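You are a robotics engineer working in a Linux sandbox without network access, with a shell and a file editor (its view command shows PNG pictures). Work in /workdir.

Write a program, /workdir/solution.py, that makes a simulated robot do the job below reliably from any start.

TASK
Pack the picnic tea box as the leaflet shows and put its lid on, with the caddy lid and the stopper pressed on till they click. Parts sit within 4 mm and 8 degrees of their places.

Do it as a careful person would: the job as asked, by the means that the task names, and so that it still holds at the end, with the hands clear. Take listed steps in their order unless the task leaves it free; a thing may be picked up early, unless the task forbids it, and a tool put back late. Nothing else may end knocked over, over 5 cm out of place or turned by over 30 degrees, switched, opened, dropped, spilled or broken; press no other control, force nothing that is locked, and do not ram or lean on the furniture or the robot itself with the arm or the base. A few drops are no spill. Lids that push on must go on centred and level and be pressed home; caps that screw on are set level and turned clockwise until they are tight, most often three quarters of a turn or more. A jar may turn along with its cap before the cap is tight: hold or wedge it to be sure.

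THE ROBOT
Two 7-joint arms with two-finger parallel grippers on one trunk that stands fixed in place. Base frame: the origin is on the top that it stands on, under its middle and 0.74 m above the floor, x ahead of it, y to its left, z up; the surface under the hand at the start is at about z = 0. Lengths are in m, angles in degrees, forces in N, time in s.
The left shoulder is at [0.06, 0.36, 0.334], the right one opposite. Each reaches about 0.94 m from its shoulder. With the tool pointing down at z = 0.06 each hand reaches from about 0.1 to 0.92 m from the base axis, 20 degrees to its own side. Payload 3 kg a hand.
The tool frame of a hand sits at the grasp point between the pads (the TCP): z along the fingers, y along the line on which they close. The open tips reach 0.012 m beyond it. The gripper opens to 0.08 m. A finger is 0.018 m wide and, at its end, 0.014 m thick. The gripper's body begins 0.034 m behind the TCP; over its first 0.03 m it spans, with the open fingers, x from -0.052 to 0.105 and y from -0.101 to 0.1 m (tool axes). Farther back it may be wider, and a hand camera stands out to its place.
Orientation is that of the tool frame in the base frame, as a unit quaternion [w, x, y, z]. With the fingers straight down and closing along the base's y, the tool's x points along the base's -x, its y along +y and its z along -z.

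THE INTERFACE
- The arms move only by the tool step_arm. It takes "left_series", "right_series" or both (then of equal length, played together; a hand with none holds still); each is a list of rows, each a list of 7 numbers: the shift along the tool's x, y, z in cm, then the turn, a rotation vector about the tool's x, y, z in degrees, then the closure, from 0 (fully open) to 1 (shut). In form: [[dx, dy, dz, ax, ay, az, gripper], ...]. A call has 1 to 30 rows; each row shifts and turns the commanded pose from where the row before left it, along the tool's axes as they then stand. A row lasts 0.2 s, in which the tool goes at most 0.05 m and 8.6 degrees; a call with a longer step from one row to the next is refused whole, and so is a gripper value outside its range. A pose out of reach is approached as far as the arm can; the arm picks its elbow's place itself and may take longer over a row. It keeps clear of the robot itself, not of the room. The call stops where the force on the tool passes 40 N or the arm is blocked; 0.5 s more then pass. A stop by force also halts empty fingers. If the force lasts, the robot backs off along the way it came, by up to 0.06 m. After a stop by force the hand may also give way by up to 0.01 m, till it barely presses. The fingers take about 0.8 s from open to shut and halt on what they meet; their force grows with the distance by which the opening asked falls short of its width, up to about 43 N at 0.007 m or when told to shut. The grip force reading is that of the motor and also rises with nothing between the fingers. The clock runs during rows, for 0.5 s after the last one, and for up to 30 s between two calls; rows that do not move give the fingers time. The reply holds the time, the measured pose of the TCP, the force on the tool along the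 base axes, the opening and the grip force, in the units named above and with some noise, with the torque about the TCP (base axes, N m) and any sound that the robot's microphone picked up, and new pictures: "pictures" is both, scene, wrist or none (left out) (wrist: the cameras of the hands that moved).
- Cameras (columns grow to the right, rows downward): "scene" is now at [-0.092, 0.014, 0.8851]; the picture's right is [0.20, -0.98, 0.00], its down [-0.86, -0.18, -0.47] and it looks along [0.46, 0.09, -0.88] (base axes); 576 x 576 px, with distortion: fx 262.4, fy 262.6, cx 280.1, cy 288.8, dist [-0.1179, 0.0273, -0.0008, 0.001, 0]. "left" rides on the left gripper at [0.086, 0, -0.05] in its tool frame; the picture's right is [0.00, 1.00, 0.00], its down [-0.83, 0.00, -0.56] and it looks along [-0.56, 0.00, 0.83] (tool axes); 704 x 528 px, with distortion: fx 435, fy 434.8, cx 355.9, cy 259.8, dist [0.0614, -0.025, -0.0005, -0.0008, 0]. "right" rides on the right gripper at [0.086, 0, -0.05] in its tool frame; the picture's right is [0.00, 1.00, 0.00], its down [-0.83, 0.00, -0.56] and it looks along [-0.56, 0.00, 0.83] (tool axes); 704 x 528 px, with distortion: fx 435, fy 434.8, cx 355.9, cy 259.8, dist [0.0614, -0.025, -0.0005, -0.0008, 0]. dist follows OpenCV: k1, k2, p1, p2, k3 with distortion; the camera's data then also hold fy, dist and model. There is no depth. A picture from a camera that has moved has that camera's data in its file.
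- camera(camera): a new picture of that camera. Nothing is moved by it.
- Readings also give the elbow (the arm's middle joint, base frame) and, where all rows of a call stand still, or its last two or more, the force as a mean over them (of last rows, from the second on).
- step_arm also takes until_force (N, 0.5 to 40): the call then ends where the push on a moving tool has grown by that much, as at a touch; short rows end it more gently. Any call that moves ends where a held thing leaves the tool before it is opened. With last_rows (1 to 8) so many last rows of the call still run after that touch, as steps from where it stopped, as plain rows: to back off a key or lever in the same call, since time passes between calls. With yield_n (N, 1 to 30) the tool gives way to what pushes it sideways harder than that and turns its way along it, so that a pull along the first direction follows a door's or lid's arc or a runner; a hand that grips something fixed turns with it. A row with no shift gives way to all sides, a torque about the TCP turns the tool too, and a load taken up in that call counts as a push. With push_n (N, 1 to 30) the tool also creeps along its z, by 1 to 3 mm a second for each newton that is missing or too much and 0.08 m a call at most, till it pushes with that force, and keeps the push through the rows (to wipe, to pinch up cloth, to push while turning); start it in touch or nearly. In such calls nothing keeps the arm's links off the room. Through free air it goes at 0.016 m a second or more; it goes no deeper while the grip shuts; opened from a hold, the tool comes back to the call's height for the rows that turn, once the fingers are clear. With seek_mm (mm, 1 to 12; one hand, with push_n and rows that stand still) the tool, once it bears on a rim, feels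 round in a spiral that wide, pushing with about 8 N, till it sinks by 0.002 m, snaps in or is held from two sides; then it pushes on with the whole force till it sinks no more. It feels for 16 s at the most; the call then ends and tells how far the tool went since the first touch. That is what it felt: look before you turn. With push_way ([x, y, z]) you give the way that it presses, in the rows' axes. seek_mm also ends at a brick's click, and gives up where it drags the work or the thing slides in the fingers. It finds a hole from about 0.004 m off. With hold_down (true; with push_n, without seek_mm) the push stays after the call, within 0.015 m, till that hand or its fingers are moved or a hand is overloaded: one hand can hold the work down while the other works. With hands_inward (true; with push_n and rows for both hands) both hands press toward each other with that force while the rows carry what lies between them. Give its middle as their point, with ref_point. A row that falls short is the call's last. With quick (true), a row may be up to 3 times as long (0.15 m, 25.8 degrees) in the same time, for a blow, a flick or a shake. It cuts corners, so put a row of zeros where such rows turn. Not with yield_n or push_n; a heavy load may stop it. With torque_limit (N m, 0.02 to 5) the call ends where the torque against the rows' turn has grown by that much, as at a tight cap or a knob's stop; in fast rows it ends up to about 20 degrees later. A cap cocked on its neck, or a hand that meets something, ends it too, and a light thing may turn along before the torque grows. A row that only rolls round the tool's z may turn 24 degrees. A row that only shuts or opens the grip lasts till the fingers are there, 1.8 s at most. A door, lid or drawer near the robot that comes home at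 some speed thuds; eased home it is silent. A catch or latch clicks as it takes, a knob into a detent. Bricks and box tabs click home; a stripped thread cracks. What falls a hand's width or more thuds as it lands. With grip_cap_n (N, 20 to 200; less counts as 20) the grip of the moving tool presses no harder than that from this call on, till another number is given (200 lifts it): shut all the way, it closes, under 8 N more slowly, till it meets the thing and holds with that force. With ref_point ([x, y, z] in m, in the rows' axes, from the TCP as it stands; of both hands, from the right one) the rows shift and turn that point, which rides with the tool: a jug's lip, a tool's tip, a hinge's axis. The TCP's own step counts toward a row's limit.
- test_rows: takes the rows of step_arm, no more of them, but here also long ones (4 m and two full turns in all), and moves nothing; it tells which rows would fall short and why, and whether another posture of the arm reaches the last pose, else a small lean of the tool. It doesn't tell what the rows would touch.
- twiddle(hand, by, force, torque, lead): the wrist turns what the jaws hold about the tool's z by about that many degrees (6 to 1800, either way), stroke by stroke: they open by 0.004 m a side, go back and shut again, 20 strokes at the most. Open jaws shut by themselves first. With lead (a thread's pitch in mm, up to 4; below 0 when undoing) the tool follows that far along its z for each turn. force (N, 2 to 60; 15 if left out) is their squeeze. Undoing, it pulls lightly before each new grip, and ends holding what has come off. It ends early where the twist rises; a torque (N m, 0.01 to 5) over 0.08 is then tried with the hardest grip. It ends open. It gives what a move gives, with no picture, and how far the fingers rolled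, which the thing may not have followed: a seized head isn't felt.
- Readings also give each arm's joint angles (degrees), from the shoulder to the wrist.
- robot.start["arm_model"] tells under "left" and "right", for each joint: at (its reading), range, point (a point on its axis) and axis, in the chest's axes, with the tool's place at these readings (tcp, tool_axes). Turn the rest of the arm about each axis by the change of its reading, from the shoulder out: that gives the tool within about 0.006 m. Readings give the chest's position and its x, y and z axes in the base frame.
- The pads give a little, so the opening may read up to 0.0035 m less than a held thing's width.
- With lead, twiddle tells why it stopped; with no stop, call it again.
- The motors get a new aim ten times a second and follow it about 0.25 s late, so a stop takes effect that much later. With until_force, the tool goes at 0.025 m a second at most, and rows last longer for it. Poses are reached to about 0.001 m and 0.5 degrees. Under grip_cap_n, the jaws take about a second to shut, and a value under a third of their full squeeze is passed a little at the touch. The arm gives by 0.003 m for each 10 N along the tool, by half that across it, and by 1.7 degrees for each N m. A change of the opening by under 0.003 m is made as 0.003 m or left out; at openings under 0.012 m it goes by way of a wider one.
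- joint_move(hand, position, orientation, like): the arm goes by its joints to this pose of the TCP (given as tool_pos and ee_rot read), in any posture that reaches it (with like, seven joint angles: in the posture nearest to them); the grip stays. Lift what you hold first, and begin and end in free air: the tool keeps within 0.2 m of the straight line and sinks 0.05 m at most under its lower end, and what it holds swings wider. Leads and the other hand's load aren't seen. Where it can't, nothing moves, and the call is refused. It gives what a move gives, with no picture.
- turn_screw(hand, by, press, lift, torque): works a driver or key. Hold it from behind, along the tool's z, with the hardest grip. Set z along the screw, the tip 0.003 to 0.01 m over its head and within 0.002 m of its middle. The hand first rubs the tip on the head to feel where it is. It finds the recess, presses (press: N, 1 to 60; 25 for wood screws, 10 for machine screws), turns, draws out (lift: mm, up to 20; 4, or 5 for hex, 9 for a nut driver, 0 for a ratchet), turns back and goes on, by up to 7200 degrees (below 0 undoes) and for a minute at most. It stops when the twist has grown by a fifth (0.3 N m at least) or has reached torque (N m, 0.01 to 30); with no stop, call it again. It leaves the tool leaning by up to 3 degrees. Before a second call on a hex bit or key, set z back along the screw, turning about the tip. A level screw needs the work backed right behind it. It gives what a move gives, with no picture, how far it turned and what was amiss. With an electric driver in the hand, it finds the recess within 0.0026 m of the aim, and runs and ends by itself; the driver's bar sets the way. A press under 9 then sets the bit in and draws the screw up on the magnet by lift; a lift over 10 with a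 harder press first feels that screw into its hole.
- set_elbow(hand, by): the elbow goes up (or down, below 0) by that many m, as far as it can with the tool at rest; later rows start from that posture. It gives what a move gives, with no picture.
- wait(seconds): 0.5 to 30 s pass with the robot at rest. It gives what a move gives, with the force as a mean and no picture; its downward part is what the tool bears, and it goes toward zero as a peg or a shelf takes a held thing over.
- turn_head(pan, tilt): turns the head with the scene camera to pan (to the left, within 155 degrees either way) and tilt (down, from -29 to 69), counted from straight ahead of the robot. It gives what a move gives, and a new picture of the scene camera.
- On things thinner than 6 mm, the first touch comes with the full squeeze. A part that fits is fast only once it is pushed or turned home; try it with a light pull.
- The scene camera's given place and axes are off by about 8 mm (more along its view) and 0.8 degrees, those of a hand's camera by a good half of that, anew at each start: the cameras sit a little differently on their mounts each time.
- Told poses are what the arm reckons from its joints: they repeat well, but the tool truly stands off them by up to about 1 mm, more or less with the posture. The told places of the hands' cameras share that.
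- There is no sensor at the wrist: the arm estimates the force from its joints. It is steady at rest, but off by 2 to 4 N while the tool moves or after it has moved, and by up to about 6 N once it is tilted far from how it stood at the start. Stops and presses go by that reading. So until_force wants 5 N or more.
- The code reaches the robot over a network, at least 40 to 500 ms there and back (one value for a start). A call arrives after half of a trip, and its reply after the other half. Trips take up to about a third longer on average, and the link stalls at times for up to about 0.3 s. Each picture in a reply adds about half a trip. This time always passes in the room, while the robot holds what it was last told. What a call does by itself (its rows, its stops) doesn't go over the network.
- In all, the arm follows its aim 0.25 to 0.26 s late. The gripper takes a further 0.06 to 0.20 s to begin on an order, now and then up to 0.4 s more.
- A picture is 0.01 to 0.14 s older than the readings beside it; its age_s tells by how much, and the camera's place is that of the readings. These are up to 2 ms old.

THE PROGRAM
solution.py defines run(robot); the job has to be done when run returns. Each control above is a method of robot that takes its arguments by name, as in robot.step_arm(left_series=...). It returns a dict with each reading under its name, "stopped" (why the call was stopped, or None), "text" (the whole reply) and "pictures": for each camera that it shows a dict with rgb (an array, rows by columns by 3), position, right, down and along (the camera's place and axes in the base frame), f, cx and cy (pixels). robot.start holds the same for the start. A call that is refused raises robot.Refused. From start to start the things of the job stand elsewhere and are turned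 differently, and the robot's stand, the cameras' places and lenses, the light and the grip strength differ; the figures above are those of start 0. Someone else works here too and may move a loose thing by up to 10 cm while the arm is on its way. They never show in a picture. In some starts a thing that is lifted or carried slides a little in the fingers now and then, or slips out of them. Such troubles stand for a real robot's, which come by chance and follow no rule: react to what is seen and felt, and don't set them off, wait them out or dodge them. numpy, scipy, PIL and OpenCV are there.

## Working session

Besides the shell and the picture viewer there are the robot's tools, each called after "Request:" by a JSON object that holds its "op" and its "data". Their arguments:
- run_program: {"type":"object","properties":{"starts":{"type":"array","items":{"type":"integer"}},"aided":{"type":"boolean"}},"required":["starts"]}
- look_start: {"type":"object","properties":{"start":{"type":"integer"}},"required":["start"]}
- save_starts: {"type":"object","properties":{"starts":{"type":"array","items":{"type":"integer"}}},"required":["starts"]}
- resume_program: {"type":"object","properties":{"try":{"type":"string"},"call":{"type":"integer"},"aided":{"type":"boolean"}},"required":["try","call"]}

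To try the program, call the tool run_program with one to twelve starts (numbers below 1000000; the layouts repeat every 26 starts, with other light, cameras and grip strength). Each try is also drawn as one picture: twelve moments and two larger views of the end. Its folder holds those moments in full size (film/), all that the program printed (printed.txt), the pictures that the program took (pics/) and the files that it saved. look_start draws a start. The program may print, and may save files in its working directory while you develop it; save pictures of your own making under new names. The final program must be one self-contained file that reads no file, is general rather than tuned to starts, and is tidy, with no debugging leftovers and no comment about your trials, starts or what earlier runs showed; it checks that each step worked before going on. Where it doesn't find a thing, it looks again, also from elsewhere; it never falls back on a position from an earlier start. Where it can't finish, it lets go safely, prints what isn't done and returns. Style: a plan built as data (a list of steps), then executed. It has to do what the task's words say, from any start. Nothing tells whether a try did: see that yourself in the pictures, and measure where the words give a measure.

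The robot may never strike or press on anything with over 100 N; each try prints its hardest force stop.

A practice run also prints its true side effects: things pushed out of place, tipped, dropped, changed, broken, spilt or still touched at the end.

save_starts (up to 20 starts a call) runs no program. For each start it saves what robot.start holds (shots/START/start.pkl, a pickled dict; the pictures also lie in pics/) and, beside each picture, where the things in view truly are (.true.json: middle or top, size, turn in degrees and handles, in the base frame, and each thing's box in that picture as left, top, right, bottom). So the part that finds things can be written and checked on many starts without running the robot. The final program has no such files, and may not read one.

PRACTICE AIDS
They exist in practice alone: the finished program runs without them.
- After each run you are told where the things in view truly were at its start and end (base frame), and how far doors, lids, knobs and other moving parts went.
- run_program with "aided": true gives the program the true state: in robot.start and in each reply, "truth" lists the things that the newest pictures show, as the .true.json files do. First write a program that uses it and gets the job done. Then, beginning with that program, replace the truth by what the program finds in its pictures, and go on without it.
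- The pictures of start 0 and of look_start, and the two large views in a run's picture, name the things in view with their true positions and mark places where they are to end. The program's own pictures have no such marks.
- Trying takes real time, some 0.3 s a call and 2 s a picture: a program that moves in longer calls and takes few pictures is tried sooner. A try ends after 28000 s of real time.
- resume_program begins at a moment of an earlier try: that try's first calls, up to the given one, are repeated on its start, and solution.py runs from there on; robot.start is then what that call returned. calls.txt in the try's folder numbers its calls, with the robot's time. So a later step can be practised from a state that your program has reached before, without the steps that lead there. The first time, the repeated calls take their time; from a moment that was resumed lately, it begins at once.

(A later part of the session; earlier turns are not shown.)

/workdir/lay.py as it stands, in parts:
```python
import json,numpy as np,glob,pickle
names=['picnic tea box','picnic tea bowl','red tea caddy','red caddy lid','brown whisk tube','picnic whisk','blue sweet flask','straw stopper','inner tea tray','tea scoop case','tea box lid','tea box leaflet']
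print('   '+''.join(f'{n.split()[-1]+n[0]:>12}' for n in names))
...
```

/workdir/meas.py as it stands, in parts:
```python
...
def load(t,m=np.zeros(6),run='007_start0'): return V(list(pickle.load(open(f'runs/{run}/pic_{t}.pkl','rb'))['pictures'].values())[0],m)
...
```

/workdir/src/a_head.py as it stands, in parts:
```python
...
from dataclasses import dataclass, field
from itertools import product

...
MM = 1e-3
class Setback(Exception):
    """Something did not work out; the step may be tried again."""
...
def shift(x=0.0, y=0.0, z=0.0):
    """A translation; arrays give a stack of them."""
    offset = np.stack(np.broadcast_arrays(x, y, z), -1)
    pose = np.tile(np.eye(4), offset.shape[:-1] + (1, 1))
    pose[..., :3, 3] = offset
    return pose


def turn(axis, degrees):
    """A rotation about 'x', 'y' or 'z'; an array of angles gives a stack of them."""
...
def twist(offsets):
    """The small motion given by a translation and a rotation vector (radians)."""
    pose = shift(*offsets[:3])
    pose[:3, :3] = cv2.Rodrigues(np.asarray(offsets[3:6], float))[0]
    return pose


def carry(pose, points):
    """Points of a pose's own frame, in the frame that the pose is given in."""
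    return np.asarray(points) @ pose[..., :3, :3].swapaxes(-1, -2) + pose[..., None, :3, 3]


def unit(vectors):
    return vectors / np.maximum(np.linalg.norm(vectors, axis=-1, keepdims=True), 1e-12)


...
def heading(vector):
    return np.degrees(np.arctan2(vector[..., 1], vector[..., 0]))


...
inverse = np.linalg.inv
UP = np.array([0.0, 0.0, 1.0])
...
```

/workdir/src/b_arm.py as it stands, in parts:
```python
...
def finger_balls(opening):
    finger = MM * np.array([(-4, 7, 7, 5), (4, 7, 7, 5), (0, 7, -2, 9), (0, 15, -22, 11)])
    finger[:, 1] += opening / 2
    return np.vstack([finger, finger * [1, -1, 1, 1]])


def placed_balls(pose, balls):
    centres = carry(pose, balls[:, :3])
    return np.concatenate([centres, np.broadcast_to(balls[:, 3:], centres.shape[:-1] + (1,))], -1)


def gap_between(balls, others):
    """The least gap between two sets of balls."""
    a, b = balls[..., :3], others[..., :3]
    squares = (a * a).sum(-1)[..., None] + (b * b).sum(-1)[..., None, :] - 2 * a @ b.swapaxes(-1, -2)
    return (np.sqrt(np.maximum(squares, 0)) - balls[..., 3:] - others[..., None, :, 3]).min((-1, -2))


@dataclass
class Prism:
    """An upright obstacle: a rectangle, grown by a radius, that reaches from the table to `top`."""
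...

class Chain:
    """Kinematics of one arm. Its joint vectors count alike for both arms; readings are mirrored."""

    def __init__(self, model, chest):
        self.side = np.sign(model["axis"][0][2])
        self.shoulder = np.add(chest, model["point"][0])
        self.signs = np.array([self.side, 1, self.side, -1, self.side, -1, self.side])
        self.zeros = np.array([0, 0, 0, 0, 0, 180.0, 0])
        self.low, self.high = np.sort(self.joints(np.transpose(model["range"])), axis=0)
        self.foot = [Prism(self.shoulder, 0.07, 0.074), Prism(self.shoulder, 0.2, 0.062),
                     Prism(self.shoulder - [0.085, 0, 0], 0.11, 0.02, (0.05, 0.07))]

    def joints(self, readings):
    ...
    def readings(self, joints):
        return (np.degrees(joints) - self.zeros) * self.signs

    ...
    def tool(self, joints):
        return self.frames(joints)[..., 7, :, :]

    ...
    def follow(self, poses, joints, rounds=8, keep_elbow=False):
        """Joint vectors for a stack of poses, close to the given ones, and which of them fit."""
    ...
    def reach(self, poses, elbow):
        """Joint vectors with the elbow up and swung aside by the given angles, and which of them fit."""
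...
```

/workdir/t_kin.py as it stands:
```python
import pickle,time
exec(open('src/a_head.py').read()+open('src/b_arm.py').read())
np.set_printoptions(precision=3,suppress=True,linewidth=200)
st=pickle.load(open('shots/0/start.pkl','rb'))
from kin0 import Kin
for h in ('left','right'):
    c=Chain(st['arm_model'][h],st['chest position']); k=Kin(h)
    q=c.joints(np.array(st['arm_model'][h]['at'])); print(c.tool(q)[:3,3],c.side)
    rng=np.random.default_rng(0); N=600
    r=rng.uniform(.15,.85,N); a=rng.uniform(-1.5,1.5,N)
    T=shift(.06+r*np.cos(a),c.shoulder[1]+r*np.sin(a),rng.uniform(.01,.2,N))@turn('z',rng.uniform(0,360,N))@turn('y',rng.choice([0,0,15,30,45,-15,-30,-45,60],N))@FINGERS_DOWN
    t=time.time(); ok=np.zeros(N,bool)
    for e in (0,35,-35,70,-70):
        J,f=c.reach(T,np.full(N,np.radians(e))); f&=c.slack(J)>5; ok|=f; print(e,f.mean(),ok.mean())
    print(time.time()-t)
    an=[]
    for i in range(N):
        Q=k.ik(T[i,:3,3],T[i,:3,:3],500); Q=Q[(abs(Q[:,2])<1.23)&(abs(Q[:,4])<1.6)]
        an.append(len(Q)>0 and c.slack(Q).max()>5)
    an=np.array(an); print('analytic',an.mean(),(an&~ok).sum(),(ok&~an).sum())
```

View /workdir/tmp/a.png

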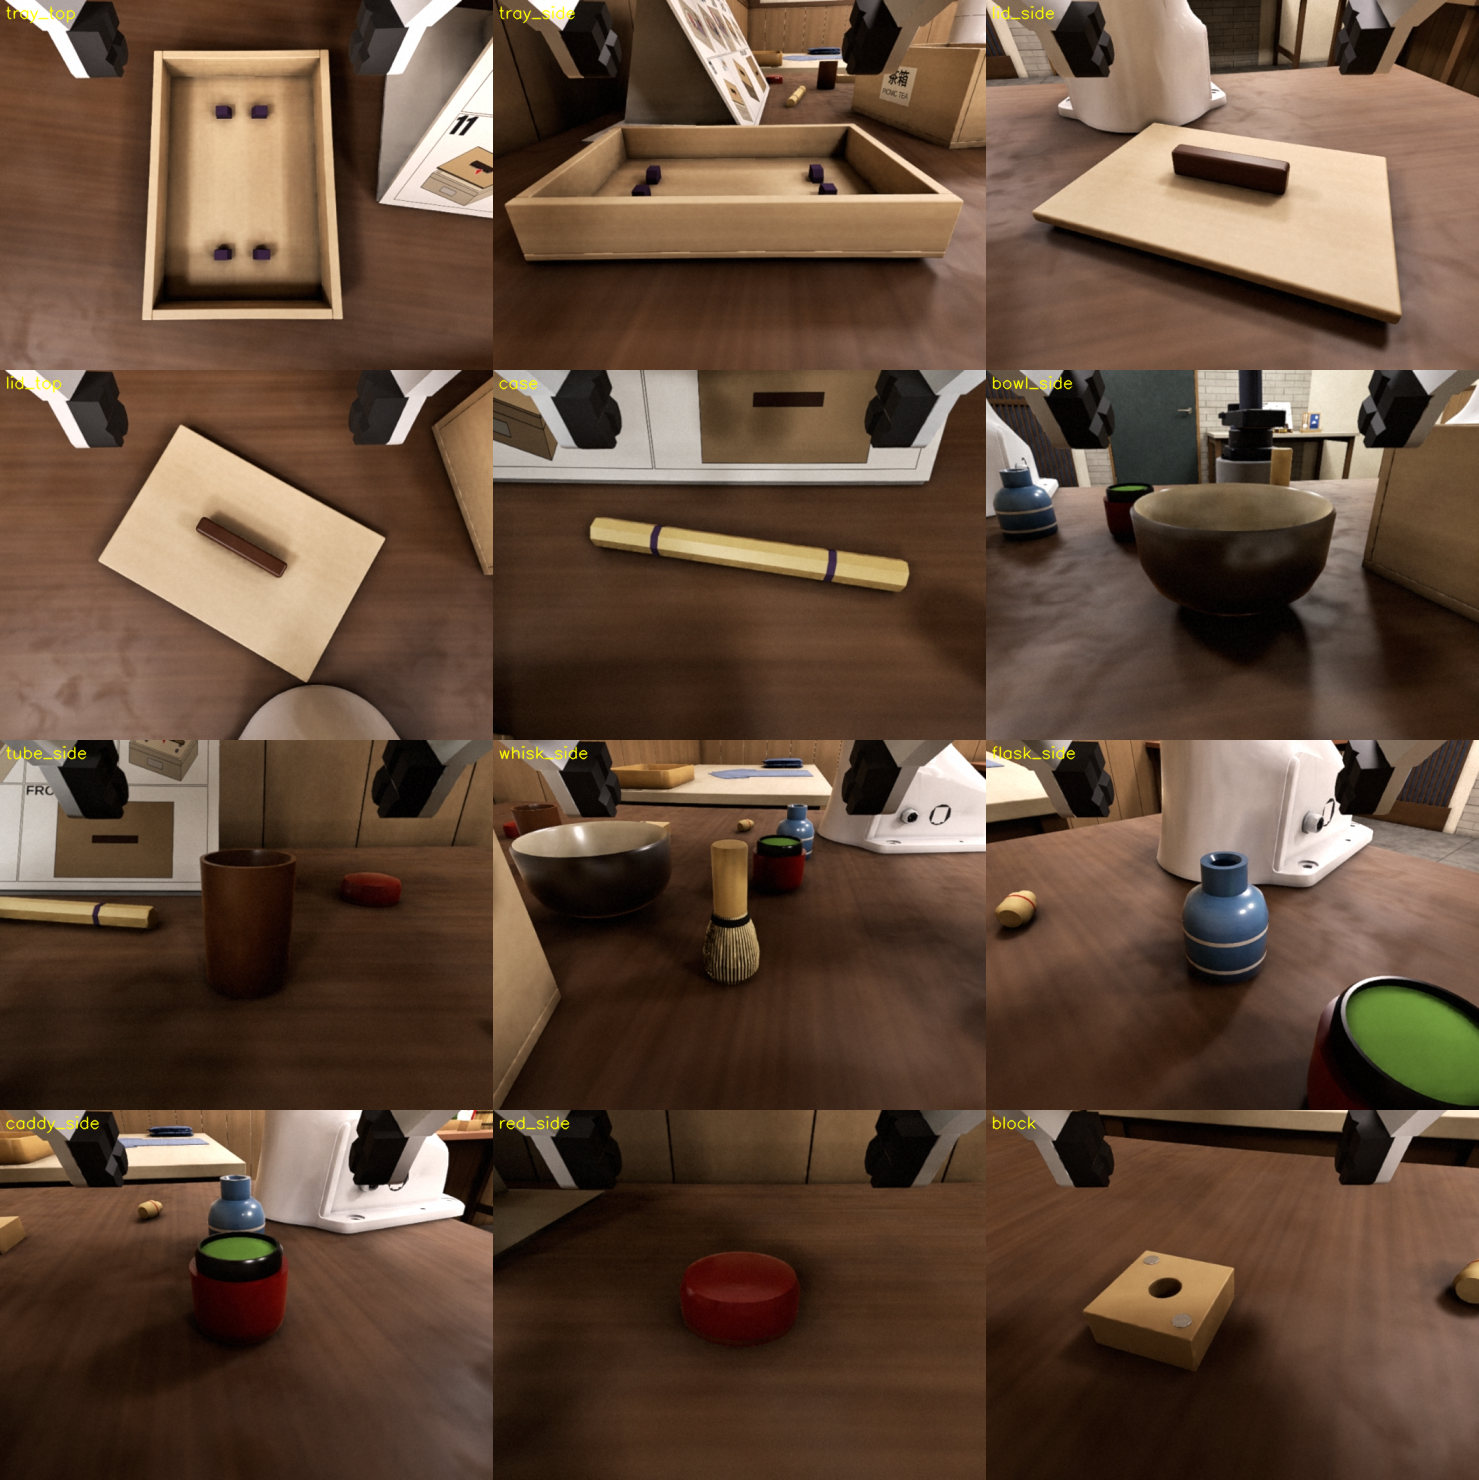

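```bash
cd /workdir && mkdir -p old && mv ex*.py meas3.py t_kin.py old/ && git init -q . 2>/dev/null; cat > src/b_shapes.py <<'EOF'


# ---------------------------------------------------------------- the things and their shapes

# What each material looks like from above, beside a table of the first colour.
COLOURS = {"table": (85, 58, 42), "wood": (200, 168, 120), "bamboo": (205, 172, 105), "tines": (105, 85, 50),
           "glaze": (160, 145, 110), "clay": (45, 28, 18), "brown": (88, 44, 20), "dark": (12, 9, 8),
           "handle": (62, 34, 24), "purple": (45, 25, 60), "recess": (105, 78, 50), "red": (135, 18, 16),
           "green": (105, 150, 50), "blue": (70, 105, 145), "white": (205, 195, 190), "hand": (45, 42, 42)}
MATERIALS = list(COLOURS)


class Loft:
    """A body with a round or many-sided section, stretched along its x by twice `stretch` (mm).

    Its profile has rows (radius, height, material from here on), in mm, and runs from the middle
    of the underside up the outside to the middle of the top or of the hollow.
    """

    def __init__(self, profile, sides=36, stretch=0.0, at=np.eye(4)):
        self.profile = np.array([row[:2] for row in profile]) * MM
        self.sides, self.stretch, self.at = sides, stretch * MM, at
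        angles = (np.arange(sides) + 0.5) * 2 * np.pi / sides
        ways = np.stack([np.cos(angles), np.sin(angles), 0 * angles], 1) / np.cos(np.pi / sides)
        rings = carry(at, [r * ways + np.sign(ways) * [self.stretch, 0, 0] + z * UP for r, z in self.profile])
        after = np.roll(rings, -1, 1)
        self.quads = np.stack([rings[:-1], after[:-1], after[1:], rings[1:]], 2).reshape(-1, 4, 3)
        bands = list(accumulate(profile[:-1], lambda last, row: row[2] if row[2:] else last, initial=None))
        self.materials = np.repeat([MATERIALS.index(name) for name in bands[1:]], sides)
        faces = np.arange(len(self.quads)).reshape(-1, sides)
        self.edges = [(self.quads[a, 2], self.quads[a, corner], a, b)
                      for corner, own, next_to in ((1, faces, np.roll(faces, -1, 1)), (3, faces[:-1], faces[1:]))
                      for a, b in zip(own.ravel(), next_to.ravel())]

    def gap(self, points):
        """The points' distances from the body, below zero inside it."""
        x, y, z = carry(inverse(self.at), points).T
        radius = np.maximum(np.abs(x) - self.stretch, np.abs(y)) if self.sides == 4 else np.hypot(x, y)
        r, z = radius[:, None] - self.profile[:-1, 0], z[:, None] - self.profile[:-1, 1]
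        dr, dz = np.diff(self.profile, axis=0).T
        share = np.clip((r * dr + z * dz) / (dr * dr + dz * dz), 0, 1)
        crossings = ((z > 0) != (z > dz)) & ((r * dz - z * dr) * dz < 0)
        return np.hypot(r - share * dr, z - share * dz).min(1) * np.where(crossings.sum(1) % 2, -1, 1)


def slab(length, width, foot, top, material, at=np.eye(4)):
    return Loft([(0, foot, material), (width / 2, foot), (width / 2, top), (0, top)], 4, (length - width) / 2, at)


def spot(x, y, z, radius, material):
    return Loft([(radius, z + 0.1, material), (0, z + 0.1)], at=shift(x * MM, y * MM))


class Thing:
    """A rigid thing: its lofts, its pose (None while that is not known) and points along its edges."""
    FAR = 0.05

    def __init__(self, name, *lofts, spins=(0,), pose=None):
        self.name, self.lofts, self.spins, self.pose = name, lofts, np.array(spins, float), pose
        self.quads = np.vstack([loft.quads for loft in lofts])
        self.materials = np.hstack([loft.materials for loft in lofts])
        self.normals = unit(np.cross(self.quads[:, 2] - self.quads[:, 0], self.quads[:, 3] - self.quads[:, 1]))
        firsts = accumulate((len(loft.quads) for loft in lofts), initial=0)
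        marks = [(a + (b - a) * (k + 0.5) / count, unit(b - a), (first + face, first + neighbour))
                 for loft, first in zip(lofts, firsts) for a, b, face, neighbour in loft.edges
                 for count in [int(np.ceil(np.linalg.norm(b - a) / 0.005))] for k in range(count)]
        self.points, self.tangents, self.sides = map(np.array, zip(*marks))
        self.low, self.high = self.quads.min((0, 1)), self.quads.max((0, 1))
        self.middle = (self.low + self.high) / 2

    def __str__(self):
        return self.name

    @property
    def centre(self):
        return carry(self.pose, [self.middle])[0]

    def heights(self, pose):
        """The heights of its lowest and highest points at a pose."""
        heights = carry(pose, self.points)[:, 2]
        return heights.min(), heights.max()

    def balls(self, pose):
        """Balls that roughly cover it at a pose."""
        cells = np.unique(np.round(carry(pose, self.points) / 0.012), axis=0)
        return np.hstack([cells * 0.012, np.full((len(cells), 1), 0.006)])

    def gap(self, balls):
        """The least gap to a set of balls (or to each of a stack of sets), FAR at most."""
        points, radii = carry(inverse(self.pose), balls[..., :3]), balls[..., 3]
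        near = (np.abs(points - self.middle) - self.high + self.middle).max(-1) < radii + self.FAR
        gaps = np.full(radii.shape, self.FAR)
        gaps[near] = np.min([loft.gap(points[near]) for loft in self.lofts], axis=0) - radii[near]
        return gaps.min(-1)


def gap_to(things, balls):
    return np.min([thing.gap(balls) for thing in things], axis=0)


ROUND, BOTH_WAYS = range(0, 360, 15), (0, 180)
BOX_FLOOR = 7
BOWL_SEAT, TUBE_SEAT, FLASK_SEAT = (-40, 0), (58, 31), (58, -29)


def catalogue():
    """All that stands on the table, each with its origin in the middle of its underside."""
    along_x = shift(0, 0, 7.5 * MM) @ turn("y", 90)
    things = [
        Thing("box", Loft([(0, 0, "wood"), (70, 0), (70, 92), (63, 92), (63, 13, "purple"), (0, 13)], 4, 32.5),
              spot(*BOWL_SEAT, 13, 25, "recess"), spot(*TUBE_SEAT, 13, 21, "recess"),
              spot(*FLASK_SEAT, 13, 21, "recess")),
        Thing("lid", Loft([(0, 0, "wood"), (62, 0), (62, 6), (70, 6), (70, 14), (0, 14)], 4, 32.5),
              slab(80, 14, 14, 34, "handle"), spins=BOTH_WAYS),
        Thing("tray", Loft([(0, 0, "wood"), (62, 0), (62, 6), (70, 6), (70, 38), (63, 38), (63, 10), (0, 10)], 4, 32.5),
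              *[slab(8, 8, 10, 20, "purple", shift(x * MM, y * MM)) for x, y in product((-55, 55), (-14, 14))],
              spins=BOTH_WAYS),
        Thing("bowl", Loft([(0, 0, "clay"), (24.5, 0), (24.5, 6), (36, 11), (44.5, 22), (49, 38), (50.3, 56),
                            (48.5, 57.5, "glaze"), (46.8, 56), (45.5, 38), (41, 24), (33, 14), (23, 11), (0, 11)]),
              spins=ROUND),
        Thing("scoop case", Loft([(0, -80, "bamboo"), (7.5, -80), (7.5, -46, "purple"), (7.5, -42, "bamboo"),
                                  (7.5, 42, "purple"), (7.5, 46, "bamboo"), (7.5, 80), (0, 80)], 8, at=along_x),
              spins=BOTH_WAYS),
        Thing("stand", slab(44, 44, 0, 18, "wood"), spot(0, 0, 18, 6.5, "dark"), spins=range(0, 360, 90)),
        Thing("caddy", Loft([(0, 0, "red"), (21, 0), (23, 5), (23, 32), (20, 32, "dark"), (20, 42), (18.5, 43),
                             (17.5, 40, "green"), (0, 40)]), spins=ROUND),
        Thing("caddy lid", Loft([(0, 0, "red"), (23.5, 0), (23.5, 13), (21, 18), (0, 19)]), spins=ROUND),
        Thing("flask", Loft([(0, 0, "blue"), (20, 0), (21, 5), (21, 28), (18, 37), (10.5, 43), (10.5, 56),
                             (7.5, 56, "dark"), (6, 54), (6, 40), (0, 40)]), spins=ROUND),
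        Thing("whisk", Loft([(0, 0, "tines"), (13, 0), (15.5, 8), (14.5, 20), (9.5, 34, "dark"), (9.5, 38),
                             (8.5, 38, "bamboo"), (8.5, 74), (0, 74)]), spins=ROUND),
        Thing("tube", Loft([(0, 0, "brown"), (20.2, 0), (20.2, 58), (17.7, 58, "dark"), (17.7, 3), (0, 3)]),
              spins=ROUND),
        Thing("stopper", Loft([(0, 0, "bamboo"), (4.5, 0), (5.75, 2), (5.75, 12), (8.5, 12), (8.5, 14.5, "red"),
                               (8.5, 16, "bamboo"), (8.5, 26), (6.5, 29), (0, 29)], 24), spins=ROUND),
        Thing("leaflet", slab(420, 328, -4, 0, "white", turn("x", 54) @ shift(0, 0.164)))]
    return {thing.name: thing for thing in things}


def fixtures():
    """The wall behind the table and the mast of the head."""
    return [Thing("wall", slab(2400, 100, 0, 1200, "table"), pose=shift(0.84) @ turn("z", 90)),
            Thing("mast", slab(150, 80, 0, 160, "hand"), pose=shift(-0.06)),
            Thing("pole", slab(100, 100, 0, 1000, "hand"), pose=shift(-0.09))]
EOF
python - <<'EOF'
import re
s=open('src/b_arm.py').read()
a=s.index('@dataclass\nclass Prism'); b=s.index('class Chain')
s=s[:a]+s[b:]
s=s.replace('''        self.foot = [Prism(self.shoulder, 0.07, 0.074), Prism(self.shoulder, 0.2, 0.062),
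                     Prism(self.shoulder - [0.085, 0, 0], 0.11, 0.02, (0.05, 0.07))]
''','''        self.foot = Thing("foot", Loft([(0, 0, "white"), (74, 0), (74, 70), (62, 80), (62, 200), (0, 200)], 16),
                          slab(180, 140, 0, 110, "white", shift(-0.085) @ turn("z", 90)),
                          pose=shift(*self.shoulder[:2]))
''')
open('src/c_chain.py','w').write(s)
s=open('src/a_head.py').read().replace('import product','import accumulate, product')
open('src/a_head.py','w').write(s)
EOF
rm src/b_arm.py; python - <<'EOF'
import json,glob
for i in range(26):
    for f in glob.glob(f'/workdir/runs/006_start{i}/truth.json'):
        print(i,{k:(v['centre'],v['yaw']) for k,v in json.load(open(f)).items()})
EOF
```

```text
0 {'picnic tea box': ([0.32, 0.133, 0.046], 106.0), 'picnic tea bowl': ([0.306, -0.082, 0.029], 32.0), 'red tea caddy': ([0.179, -0.15, 0.022], 147.0), 'brown whisk tube': ([0.427, -0.174, 0.029], 147.0), 'picnic whisk': ([0.198, -0.02, 0.037], 169.0), 'blue sweet flask': ([0.166, -0.241, 0.028], -4.0), 'inner tea tray': ([0.558, 0.387, 0.019], 8.0), 'tea scoop case': ([0.497, -0.035, 0.008], 80.0), 'tea box lid': ([0.248, 0.423, 0.017], 60.0), 'red caddy lid': ([0.546, -0.277, 0.009], -68.0), 'straw stopper': ([0.238, -0.358, 0.009], -152.0), 'tea box leaflet': ([0.65, 0.059, 0.133], -90.0)}
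1 {'picnic tea box': ([0.365, -0.058, 0.046], -95.0), 'picnic tea bowl': ([0.197, -0.183, 0.029], -77.0), 'red tea caddy': ([0.29, -0.611, 0.022], 149.0), 'brown whisk tube': ([0.344, -0.345, 0.029], 96.0), 'picnic whisk': ([0.485, -0.031, 0.037], 177.0), 'blue sweet flask': ([0.34, -0.266, 0.028], 137.0), 'inner tea tray': ([0.417, 0.194, 0.019], 35.0), 'tea scoop case': ([0.513, -0.441, 0.008], -77.0), 'tea box lid': ([0.13, 0.177, 0.017], 24.0), 'red caddy lid': ([0.356, -0.431, 0.009], -2.0), 'straw stopper': ([0.526, -0.227, 0.009], -41.0), 'tea box leaflet': ([0.678, -0.177, 0.133], -92.0)}
2 {'picnic tea box': ([0.349, 0.092, 0.046], -89.0), 'picnic tea bowl': ([0.08, 0.14, 0.029], 176.0), 'red tea caddy': ([0.474, -0.209, 0.022], 102.0), 'brown whisk tube': ([0.219, 0.151, 0.029], 123.0), 'picnic whisk': ([0.525, -0.124, 0.037], 94.0), 'blue sweet flask': ([0.225, -0.061, 0.028], 171.0), 'inner tea tray': ([0.595, 0.483, 0.019], 26.0), 'tea scoop case': ([0.386, -0.119, 0.008], 108.0), 'tea box lid': ([0.261, 0.388, 0.017], -8.0), 'red caddy lid': ([0.336, -0.318, 0.009], 10.0), 'straw stopper': ([0.496, 0.086, 0.009], -156.0), 'tea box leaflet': ([0.638, 0.122, 0.133], -91.0)}
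3 {'picnic tea box': ([0.228, -0.071, 0.046], 171.0), 'picnic tea bowl': ([0.42, -0.262, 0.029], -66.0), 'red tea caddy': ([0.481, -0.547, 0.022], 57.0), 'brown whisk tube': ([0.23, -0.282, 0.029], 53.0), 'picnic whisk': ([0.497, -0.049, 0.037], 173.0), 'blue sweet flask': ([0.232, -0.187, 0.028], 82.0), 'inner tea tray': ([0.531, 0.171, 0.019], 173.0), 'tea scoop case': ([0.256, -0.44, 0.008], 179.0), 'tea box lid': ([0.182, 0.207, 0.017], -170.0), 'straw stopper': ([0.504, -0.144, 0.009], -46.0), 'tea box leaflet': ([0.659, -0.161, 0.133], -89.0), 'red caddy lid': ([0.133, -0.506, 0.009], 54.0)}
```

```bash
cd /workdir && cat > src/f_arm.py <<'EOF'


# ---------------------------------------------------------------- moving the arms

FULL_OPENING = 0.08
TIPS = 0.0115
ELBOWS = np.radians([0, 35, -35, 70, -70])
PARKS = (90, 50, 130)


@dataclass
class Approach:
    """A way for an arm to get down to a tool pose, from a posture that hovers over it."""
    score: float
    choice: int
    hover: np.ndarray
    park: int


class Arm:
    """One arm with its gripper, its camera and what it holds."""

    def __init__(self, robot, name, scene):
        self.robot, self.name, self.scene = robot, name, scene
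        self.chain = Chain(robot.start["arm_model"][name], robot.start["chest position"])
        self.other = None
        self.mount = np.eye(4)
        self.load, self.hold = None, None
        self.asked = FULL_OPENING
        self.read(robot.start)

    def read(self, reply):
        self.pose = shift(*reply[f"{self.name}_tool_pos"])
        self.pose[:3, :3] = Rotation.from_quat(np.roll(reply[f"{self.name}_ee_rot"], -1)).as_matrix()
        self.joints = self.chain.joints(np.array(reply[f"{self.name}_joint angles"]))
        self.opening = reply[f"{self.name}_grip_width"]
        self.force = np.array(reply[f"{self.name}_ft_force"])
        if self.load:
            self.load.pose = self.pose @ self.hold

    def call(self, control, **arguments):
        try:
            reply = control(**arguments)
        except self.robot.Refused as refusal:
            raise Setback(f"the {self.name} arm refused a move: {refusal}") from refusal
        self.read(reply)
        return reply

    def picture(self):
        self.call(self.robot.wait, seconds=0.5)
        return Picture(self.robot.camera(camera=self.name)["pictures"][self.name], self)

    # -- straight moves

    def rows(self, pose, step):
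        """Rows that take the tool straight to a pose, at most `step` in each."""
        way = inverse(self.pose) @ pose
        spin = Rotation.from_matrix(way[:3, :3]).as_rotvec()
        count = int(np.ceil(max(np.linalg.norm(way[:3, 3]) / step, np.degrees(np.linalg.norm(spin)) / 7, 1)))
        return [[*(100 * way[:3, 3] @ twist([0, 0, 0, *spin * k / count])[:3, :3] / count), *np.degrees(spin) / count]
                for k in range(count)]

    def series(self, rows):
        closure = float(np.clip(1 - self.asked / FULL_OPENING, 0, 1))
        return {f"{self.name}_series": [[*map(float, row), closure] for row in rows]}

    def play(self, rows, **options):
        for first in range(0, len(rows), 30):
            reply = self.call(self.robot.step_arm, **self.series(rows[first:first + 30]), **options)
            if reply["stopped"]:
                break
        return reply

    def glide(self, pose, step=0.02, **options):
        return self.play(self.rows(pose, step), **options)

    def grip(self, opening, **options):
        self.asked = opening
        return self.play([[0] * 6], **options)

    # -- clearance

    def obstacles(self):
        return [thing for thing in self.scene if thing.pose is not None and thing is not self.load]

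    def hand_balls(self, opening):
        return np.vstack([PALM_BALLS, finger_balls(opening)])

    def body_balls(self, joints):
        hand = placed_balls(self.chain.tool(joints), self.hand_balls(FULL_OPENING))
        return np.concatenate([self.chain.balls(joints), hand], -2)

    def hand_room(self, poses, balls, ignore=None):
        """The gap that balls on the tool leave to the things, at each of a stack of tool poses."""
        return gap_to([thing for thing in self.obstacles() if thing is not ignore], placed_balls(poses, balls))

    def link_room(self, joints, balls):
        """The gap that the links leave to the things, and the hand and the wrist to their own arm."""
        links, hand = self.chain.balls(joints), placed_balls(self.chain.tool(joints), balls)
        far_end = np.concatenate([links[:, WRIST], hand], 1)
        return np.min([gap_to(self.obstacles(), links[:, 9:]), links[:, 9:, 2].min(1) - 0.06,
                       gap_between(far_end, links[:, UPPER_ARM]), gap_between(hand, links[:, FOREARM]) + 0.02], axis=0)

    def parked(self, park):
        return np.radians([-self.chain.side * park, -10, 0, -120, 0, 110, 0])

    def approach(self, poses, lifts, balls, bias=0.0, ignore=None):
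        """The roomiest way to come straight down by `lifts` to one of some tool poses, or None."""
        room = self.hand_room(poses, balls, ignore)
        worth = bias + np.minimum(room, 0.012) / 0.012
        choices = np.flatnonzero(room > MM)
        lifts = np.broadcast_to(lifts, len(poses))
        best = None
        for elbow in ELBOWS:
            if not len(choices) or best and best.score > worth[choices].max() + 1.7 - 0.3 * abs(elbow):
                break
            hovers, fits = self.chain.reach(shift(z=lifts[choices]) @ poses[choices], np.full(len(choices), elbow))
            fits &= self.chain.slack(hovers) > 4
            chosen, hovers = choices[fits], hovers[fits]
            if not len(chosen):
                continue
            halfway, _ = self.chain.follow(shift(z=lifts[chosen] / 2) @ poses[chosen], hovers)
            lows, fits = self.chain.follow(poses[chosen], halfway)
            slack = np.minimum(self.chain.slack(hovers), self.chain.slack(lows))
            bodies = np.concatenate([self.body_balls(hovers), self.body_balls(lows)], 1)
            apart = np.array([np.minimum(gap_between(bodies, self.other.body_balls(self.other.parked(park))), 0.06)
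                              for park in PARKS])
            links = np.min([self.link_room(hovers, balls), self.link_room(lows, balls), apart.max(0) - 0.01], axis=0)
            scores = worth[chosen] + np.minimum(slack, 20) / 20 + np.minimum(links, 0.04) / 0.04 - 0.3 * abs(elbow)
            scores -= 0.03 * np.abs(hovers - self.joints).max(1) + 0.3 * np.abs(hovers[:, 4]) ** 2
            scores[~fits | (slack < 4) | (links < 0.01) | (lows[:, 3] > -0.62)] = -np.inf
            k = scores.argmax()
            if scores[k] > (best.score if best else -np.inf):
                best = Approach(scores[k], chosen[k], hovers[k], PARKS[apart[:, k].argmax()])
        return best

    # -- moves by the joints

    def is_clear(self, start, goal):
        """Whether the straight way between two postures keeps clear, as far as its ends allow."""
        path = np.linspace(start, goal, 3 + int(np.abs(goal - start).max() / 0.04))
        balls = self.hand_balls(self.opening)
        if self.load:
            balls = np.vstack([balls, self.load.balls(self.hold)])
        tools = self.chain.tool(path)
        hand = placed_balls(tools, balls)
        whole = np.concatenate([self.chain.balls(path), hand], 1)
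        rooms = [(self.hand_room(tools, balls), 0.012), (self.link_room(path, balls), 0.02),
                 (gap_between(whole, self.other.body_balls(self.other.joints)), 0.03),
                 (hand[..., 2].min(1), 0.08), (tools[:, 2, 3] - tools[[0, -1], 2, 3].min() + 0.04, 0.0)]
        return all(room.min() > min(margin, room[0], room[-1]) - MM for room, margin in rooms)

    def route(self, goal):
        """Postures that lead to a goal: straight, by way of higher ones, or drawn in. None if none do."""
        ends = np.array([self.joints, goal])
        raised, _ = self.chain.follow(shift(z=0.12) @ self.chain.tool(ends), ends)
        drawn_in = np.array([[end[0] + end[2] * np.cos(end[1]), -0.17, 0, -2.1, 0, 1.93, end[6]] for end in ends])
        detours = [[], raised[1:], raised[:1], raised, drawn_in[1:], drawn_in[:1], drawn_in,
                   [raised[0], *drawn_in], [*drawn_in, raised[1]], [raised[0], *drawn_in, raised[1]]]
        for detour in detours:
            stops = np.array([self.joints, *detour, goal])
            if (self.chain.slack(stops[1:]) > 2).all() and all(map(self.is_clear, stops, stops[1:])):
                return stops

    def travel(self, goal):
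        """Goes to a posture if there is a clear way to it, and tells whether there was."""
        stops = self.route(goal)
        if stops is None:
            return False
        for start, end in zip(stops, stops[1:]):
            legs = int(np.ceil(np.abs(end - start)[:6].max() / 1.2 + 1e-6))
            for joints in np.linspace(start, end, legs + 1)[1:]:
                pose = self.chain.tool(joints)
                reply = self.call(self.robot.joint_move, hand=self.name, position=pose[:3, 3].tolist(),
                                  orientation=np.roll(Rotation.from_matrix(pose[:3, :3]).as_quat(), 1).tolist(),
                                  like=self.chain.readings(joints).tolist())
                if reply["stopped"]:
                    raise Setback(f"the {self.name} arm was stopped on its way: {reply['stopped']}")
        return True

    def park(self, park=PARKS[0]):
        goal = np.r_[self.parked(park)[:6], self.joints[6]]
        return np.abs(goal - self.joints).max() < 0.15 or self.travel(goal)

    def hover(self, approach):
        """Sends the other arm out of the way and goes to the start of an approach."""
        there = self.other.park(approach.park) and self.travel(approach.hover)
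        if not (there or self.park() and self.other.park(approach.park) and self.travel(approach.hover)):
            raise Setback(f"the {self.name} arm found no clear way")
EOF
cat > build.py <<'EOF'
import sys,glob
parts=sorted(glob.glob('/workdir/src/*.py'))
def source(extra=(),upto='z'):
    return ''.join(open(p).read() for p in parts if p.split('/')[-1][0]<=upto)+''.join('\n\n'+open('/workdir/'+e).read() for e in extra)
if __name__=='__main__':
    open('/workdir/solution.py','w').write(source(sys.argv[1:]))
EOF
cat > dev_truth.py <<'EOF'
import json,pickle,time
NAMES={'picnic tea box':'box','picnic tea bowl':'bowl','red tea caddy':'caddy','red caddy lid':'caddy lid','brown whisk tube':'tube','picnic whisk':'whisk','blue sweet flask':'flask','straw stopper':'stopper','inner tea tray':'tray','tea scoop case':'scoop case','tea box lid':'lid','tea box leaflet':'leaflet'}
def truth_pose(thing,t):
    c=t['centre']
    if thing.name=='leaflet': return shift(c[0],c[1],0)@turn('z',t['yaw'])@shift(0,-0.0965)
    if thing.name=='stopper' and t['tilt']>45: return shift(*c)@turn('z',t['yaw'])@turn('y',90)@shift(0,0,-0.0145)
    return shift(c[0],c[1],t['foot_top_z'][0])@turn('z',t['yaw'])
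def take_truth(things,truth):
    for t in truth:
        if t['name'] in NAMES: things[NAMES[t['name']]].pose=truth_pose(things[NAMES[t['name']]],t)
EOF
cat > ex6.py <<'EOF'
LENS = shift(0.086, 0, -0.05) @ turn("y", -34.24) @ turn("z", 90)
class Picture:
    def __init__(s,shot,arm): pass
def run(robot):
    np.set_printoptions(precision=3,suppress=True,linewidth=200)
    log=open('log.txt','w')
    def P(*a): print(*a,file=log,flush=True)
    things=catalogue(); scene=list(things.values())+fixtures()
    arms={n:Arm(robot,n,scene) for n in ('left','right')}
    L,R=arms.values(); L.other,R.other=R,L; scene+=[L.chain.foot,R.chain.foot]
    T={t['name']:t for t in robot.start['truth']}; take_truth(things,robot.start['truth'])
    index=[]
    def pic(arm,tag):
        arm.call(robot.wait,seconds=0.5); rep=robot.camera(camera=arm.name)
        for t in rep['truth']: T[t['name']]=t
        take_truth(things,rep['truth'])
        shot=rep['pictures'][arm.name]
        index.append(dict(tag=tag,hand=arm.name,opening=arm.opening,tool=arm.pose,truth=rep['truth'],shot={k:v for k,v in shot.items() if k!='rgb'}))
    def look(cands,poses,tag,bias=0.0,lift=0.0):
        t=time.time()
        found=[(a.approach(poses,lift,a.hand_balls(0.08),bias),a) for a in cands]; found=[f for f in found if f[0]]
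        if not found: P(tag,'no approach'); return
        ap,arm=max(found,key=lambda f:f[0].score); t1=time.time()-t
        try: arm.hover(ap)
        except Setback as e: P(tag,'SETBACK',e,arm.chain.readings(ap.hover)); return
        P(tag,arm.name,round(ap.score,2),ap.park,np.round(arm.chain.readings(ap.hover)),np.round(np.degrees(abs(arm.joints-ap.hover).max()),1),round(t1,1),round(time.time()-t,1))
        pic(arm,tag); return arm,poses[ap.choice]
    def eye(point,d,yaw,pitch):
        return shift(*point)@turn('z',np.array(yaw,float))@turn('y',-pitch)@FINGERS_DOWN@turn('y',-34.24)@shift(0,0,-d)@turn('z',90)@inverse(LENS)
    def calib(arm):
        b=things['box'].centre
        for k,yaws in enumerate(([-100,-80,-60],[-20,0,20],[80,100,120,140])):
            look([arm],eye(b,0.29,yaws,-10),f'cal{k}')
    for arm,ys in ((R,(-0.58,-0.25)),(L,(0.42,0.08))):
        for y in ys: look([arm],eye([0.36,y,0],0.55,[0],-34.24),'survey')
        calib(arm)
    look([L,R],eye(things['leaflet'].centre,0.33,[0],15),'leaflet')
    for name in ('bowl','caddy','caddy lid','tube','whisk','flask','stopper','tray','scoop case','lid'):
        th=things[name]
        if th.pose is None: P(name,'no truth'); continue
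        top=th.heights(th.pose)[1]; c=th.centre
        yaws=np.arange(0,360,15.); leans=np.array([0,20,-20,40,-40.])
        if name in('tray','scoop case','lid'): yaws=heading(th.pose[:3,0])+np.array([0,180.])
        Y,Ln=[a.ravel() for a in np.meshgrid(yaws,leans)]
        side={'bowl':0.0485,'tray':0.0665}.get(name,0)
        poses=shift(c[0],c[1],top+0.045)@turn('z',Y)@shift(0,side)@turn('y',Ln)@FINGERS_DOWN
        r=look([L,R],poses,name+'_high',-abs(Ln)/25,0.17-top-0.045)
        if r:
            arm,pose=r; h=arm.pose
            if name in ('caddy lid','stopper','tube','whisk'):
                arm.glide(pose); P('low',(arm.pose[:3,3]-pose[:3,3])*1000); pic(arm,name+'_low'); arm.glide(h)
    pickle.dump(index,open('index.pkl','wb')); json.dump(T,open('truth.json','w'))
EOF
python build.py dev_truth.py ex6.py
cat > fake.py <<'EOF'
import pickle,json,glob,numpy as np,sys,os
from scipy.spatial.transform import Rotation
class Fake:
    class Refused(Exception): pass
    def __init__(s,i,G):
        s.start=pickle.load(open(f'/workdir/shots/{i}/start.pkl','rb')); s.G=G
        T={}
        for f in glob.glob(f'/workdir/shots/{i}/pics/*.true.json'):
            for t in json.load(open(f))['things']: T[t['name']]=t
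        s.start['truth']=list(T.values()); s.st=dict(s.start); s.n=0
        s.ch={h:G['Chain'](s.start['arm_model'][h],s.start['chest position']) for h in ('left','right')}
    def set(s,h,q):
        T=s.ch[h].tool(q); s.st[h+'_joint angles']=s.ch[h].readings(q); s.st[h+'_tool_pos']=T[:3,3]; s.st[h+'_ee_rot']=np.roll(Rotation.from_matrix(T[:3,:3]).as_quat(),1)
        return dict(s.st)
    def joint_move(s,hand,position,orientation,like): s.n+=1; return s.set(hand,s.ch[hand].joints(np.array(like)))
    def wait(s,seconds): return dict(s.st)
    def camera(s,camera): return dict(s.st)
    def step_arm(s,**k): return dict(s.st)
if __name__=='__main__':
    os.chdir('/workdir/tmp'); G={}; exec(open('/workdir/solution.py').read(),G)
    for i in map(int,sys.argv[1:]):
        r=Fake(i,G); G['run'](r); print(i,r.n); print(open('log.txt').read())
EOF
time python fake.py 0 14
```

```text
Traceback (most recent call last):
  File "/workdir/fake.py", line 22, in <module>
    r=Fake(i,G); G['run'](r); print(i,r.n); print(open('log.txt').read())
  File "/workdir/fake.py", line 11, in __init__
    s.ch={h:G['Chain'](s.start['arm_model'][h],s.start['chest position']) for h in ('left','right')}
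            ~~~~~~~~~~^^^^^^^^^^^^^^^^^^^^^^^^^^^^^^^^^^^^^^^^^^^^^^^^^^^
  File "<string>", line 279, in __init__
  File "<string>", line 110, in __init__
ValueError: (0, 0, 'white') is not in list

real	0m0.944s
user	0m0.792s
sys	0m0.122s
```

```bash
cd /workdir && sed -i 's/else last, initial=None/else last, initial=""/' src/b_shapes.py && python build.py dev_truth.py ex6.py && time python fake.py 0 14
```

```text
0 44
survey right 2.94 90 [-25.  -7.   0. 107. -15. 112. -26.] 0.0 0.0 0.1
survey right 2.97 90 [ 13. -13.   0. 113.   8. 114.  14.] 0.0 0.0 0.1
cal0 right 2.51 90 [  29.   12.   35.  122.   -6.   39. -193.] 0.0 0.1 0.1
cal1 right 2.87 90 [ 63.   6.   0. 123.   8.  59.  39.] 0.0 0.0 0.1
cal2 right 2.97 90 [ 62.   6.   0. 123.  -4.  61. -16.] 0.0 0.0 0.1
survey left 2.95 90 [ -7. -15.  -0. 114.  -4. 115.  -8.] 0.0 0.0 0.1
survey left 2.95 90 [ 30.  -2.  -0. 102.  18. 110.  32.] 0.0 0.0 0.0
cal0 left 2.59 90 [ 40. -32.  -0. 161.  -4.  60. -18.] 0.0 0.0 0.0
cal1 left 2.61 90 [ 42. -32.  -0. 161.   4.  60.  20.] 0.0 0.0 0.0
cal2 left 2.53 90 [  41.  -25.   -0.  161.   -0.   34. -179.] 0.0 0.0 0.0
leaflet right 2.91 90 [ 46.   6.   0. 116. -14.  48.  55.] 0.0 0.0 0.1
bowl_high right 2.98 90 [ 50.  -5.   0. 152.   0.  33.  80.] 0.0 0.3 0.3
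caddy_high left 2.91 90 [  77.   10.   -0.  132.   -0.   38. -178.] 0.0 0.3 0.3
caddy lid_high left 2.95 90 [  53.   65.   -0.   40.   -0.   75. -187.] 0.0 0.2 0.3
low [  0.    0.  106.1]
tube_high left 2.97 90 [  55.   28.   -0.  104.   -0.   48. -185.] 0.0 0.3 0.4
low [-0. -0. 67.]
whisk_high left 2.89 90 [  70.   -7.   -0.  155.   -0.   32. -185.] 0.0 0.6 0.6
low [-0. -0. 51.]
flask_high left 2.58 130 [ 80.  22.  -0. 114.  -0.  44. -85.] 0.0 0.2 0.3
stopper_high left 2.37 130 [ 76.  44.  -0.  77.  -0.  59. -74.] 0.0 0.5 0.5
low [ -0.    0.  107.5]
tray_high left 2.95 90 [-11.   6.  -0. 138.  -0.  36.  -3.] 0.0 0.1 0.1
scoop case_high left 2.97 90 [ 42.  19.  -0. 119.  -0.  42. -58.] 0.0 0.0 0.0
lid_high left 0.64 90 [-33. -21.  -0. 168.  18.  71.  15.] 0.0 0.1 0.2

14 56
survey right 2.95 90 [-25.  -7.   0. 107. -15. 112. -26.] 0.0 0.0 0.0
survey right 2.97 90 [ 13. -14.   0. 113.   8. 114.  14.] 0.0 0.0 0.0
cal0 right 2.47 90 [ 34. -32.   0. 163.  13.  48.  85.] 0.0 0.0 0.1
cal1 right 2.5 90 [ 33. -34.   0. 163.  10.  57.  47.] 0.0 0.0 0.1
cal2 right 2.47 90 [ 28. -34.   0. 163.  -9.  57. -46.] 0.0 0.0 0.1
survey left 2.95 90 [ -7. -15.  -0. 114.  -4. 115.  -8.] 0.0 0.0 0.1
survey left 2.95 90 [ 30.  -2.  -0. 102.  18. 110.  32.] 0.0 0.0 0.0
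cal0 left 2.98 90 [ 63.  16.  -0. 109.   0.  65.   2.] 0.0 0.0 0.0
cal1 left 2.98 90 [ 63.  16.  -0. 109.   8.  63.  39.] 0.0 0.0 0.0
cal2 left 2.9 90 [  62.   20.   -0.  107.   -5.   44. -155.] 0.0 0.0 0.1
leaflet right 2.94 90 [ 14. -16.   0. 142.  -6.  39.  18.] 0.0 0.0 0.1
bowl_high left 2.89 90 [66. 61. -0. 46. -0. 73. 51.] 0.0 0.2 0.4
caddy_high right 2.95 90 [ -2.   4.   0. 141.   0.  35.  -2.] 0.0 0.4 0.6
caddy lid_high left 2.2 130 [ 79.  30.  -0. 101.  -0.  49. -86.] 0.0 0.3 0.3
low [ -0.   -0.  106.1]
tube_high right 1.99 90 [-65. -12.   0. 157.  -2.  55.  -4.] 0.0 0.6 0.7
low [ 0. -0. 67.]
whisk_high right 2.92 90 [-26.  -7.   0. 155.   0.  32. -26.] 0.0 0.3 0.3
low [ 0. -0. 51.]
flask_high right -0.68 90 [ -18.  -55.  -70.  169.  -37.   90. -142.] 0.0 0.2 0.3
stopper_high right 1.38 90 [ -43.  -25.    0.  169.    1.   56. -178.] 0.0 0.5 0.5
low [  0.   -0.  107.5]
tray_high left 2.94 90 [ 21.  14.  -0. 127.  -0.  39. -45.] 0.0 0.1 0.1
scoop case_high right 2.96 90 [ -21.   15.    0.  125.    0.   40. -129.] 0.0 0.1 0.1
lid_high right 2.95 90 [  68.    2.    0.  143.    0.   35. -172.] 0.0 0.2 0.2

real	0m9.575s
user	0m9.323s
sys	0m0.440s
```

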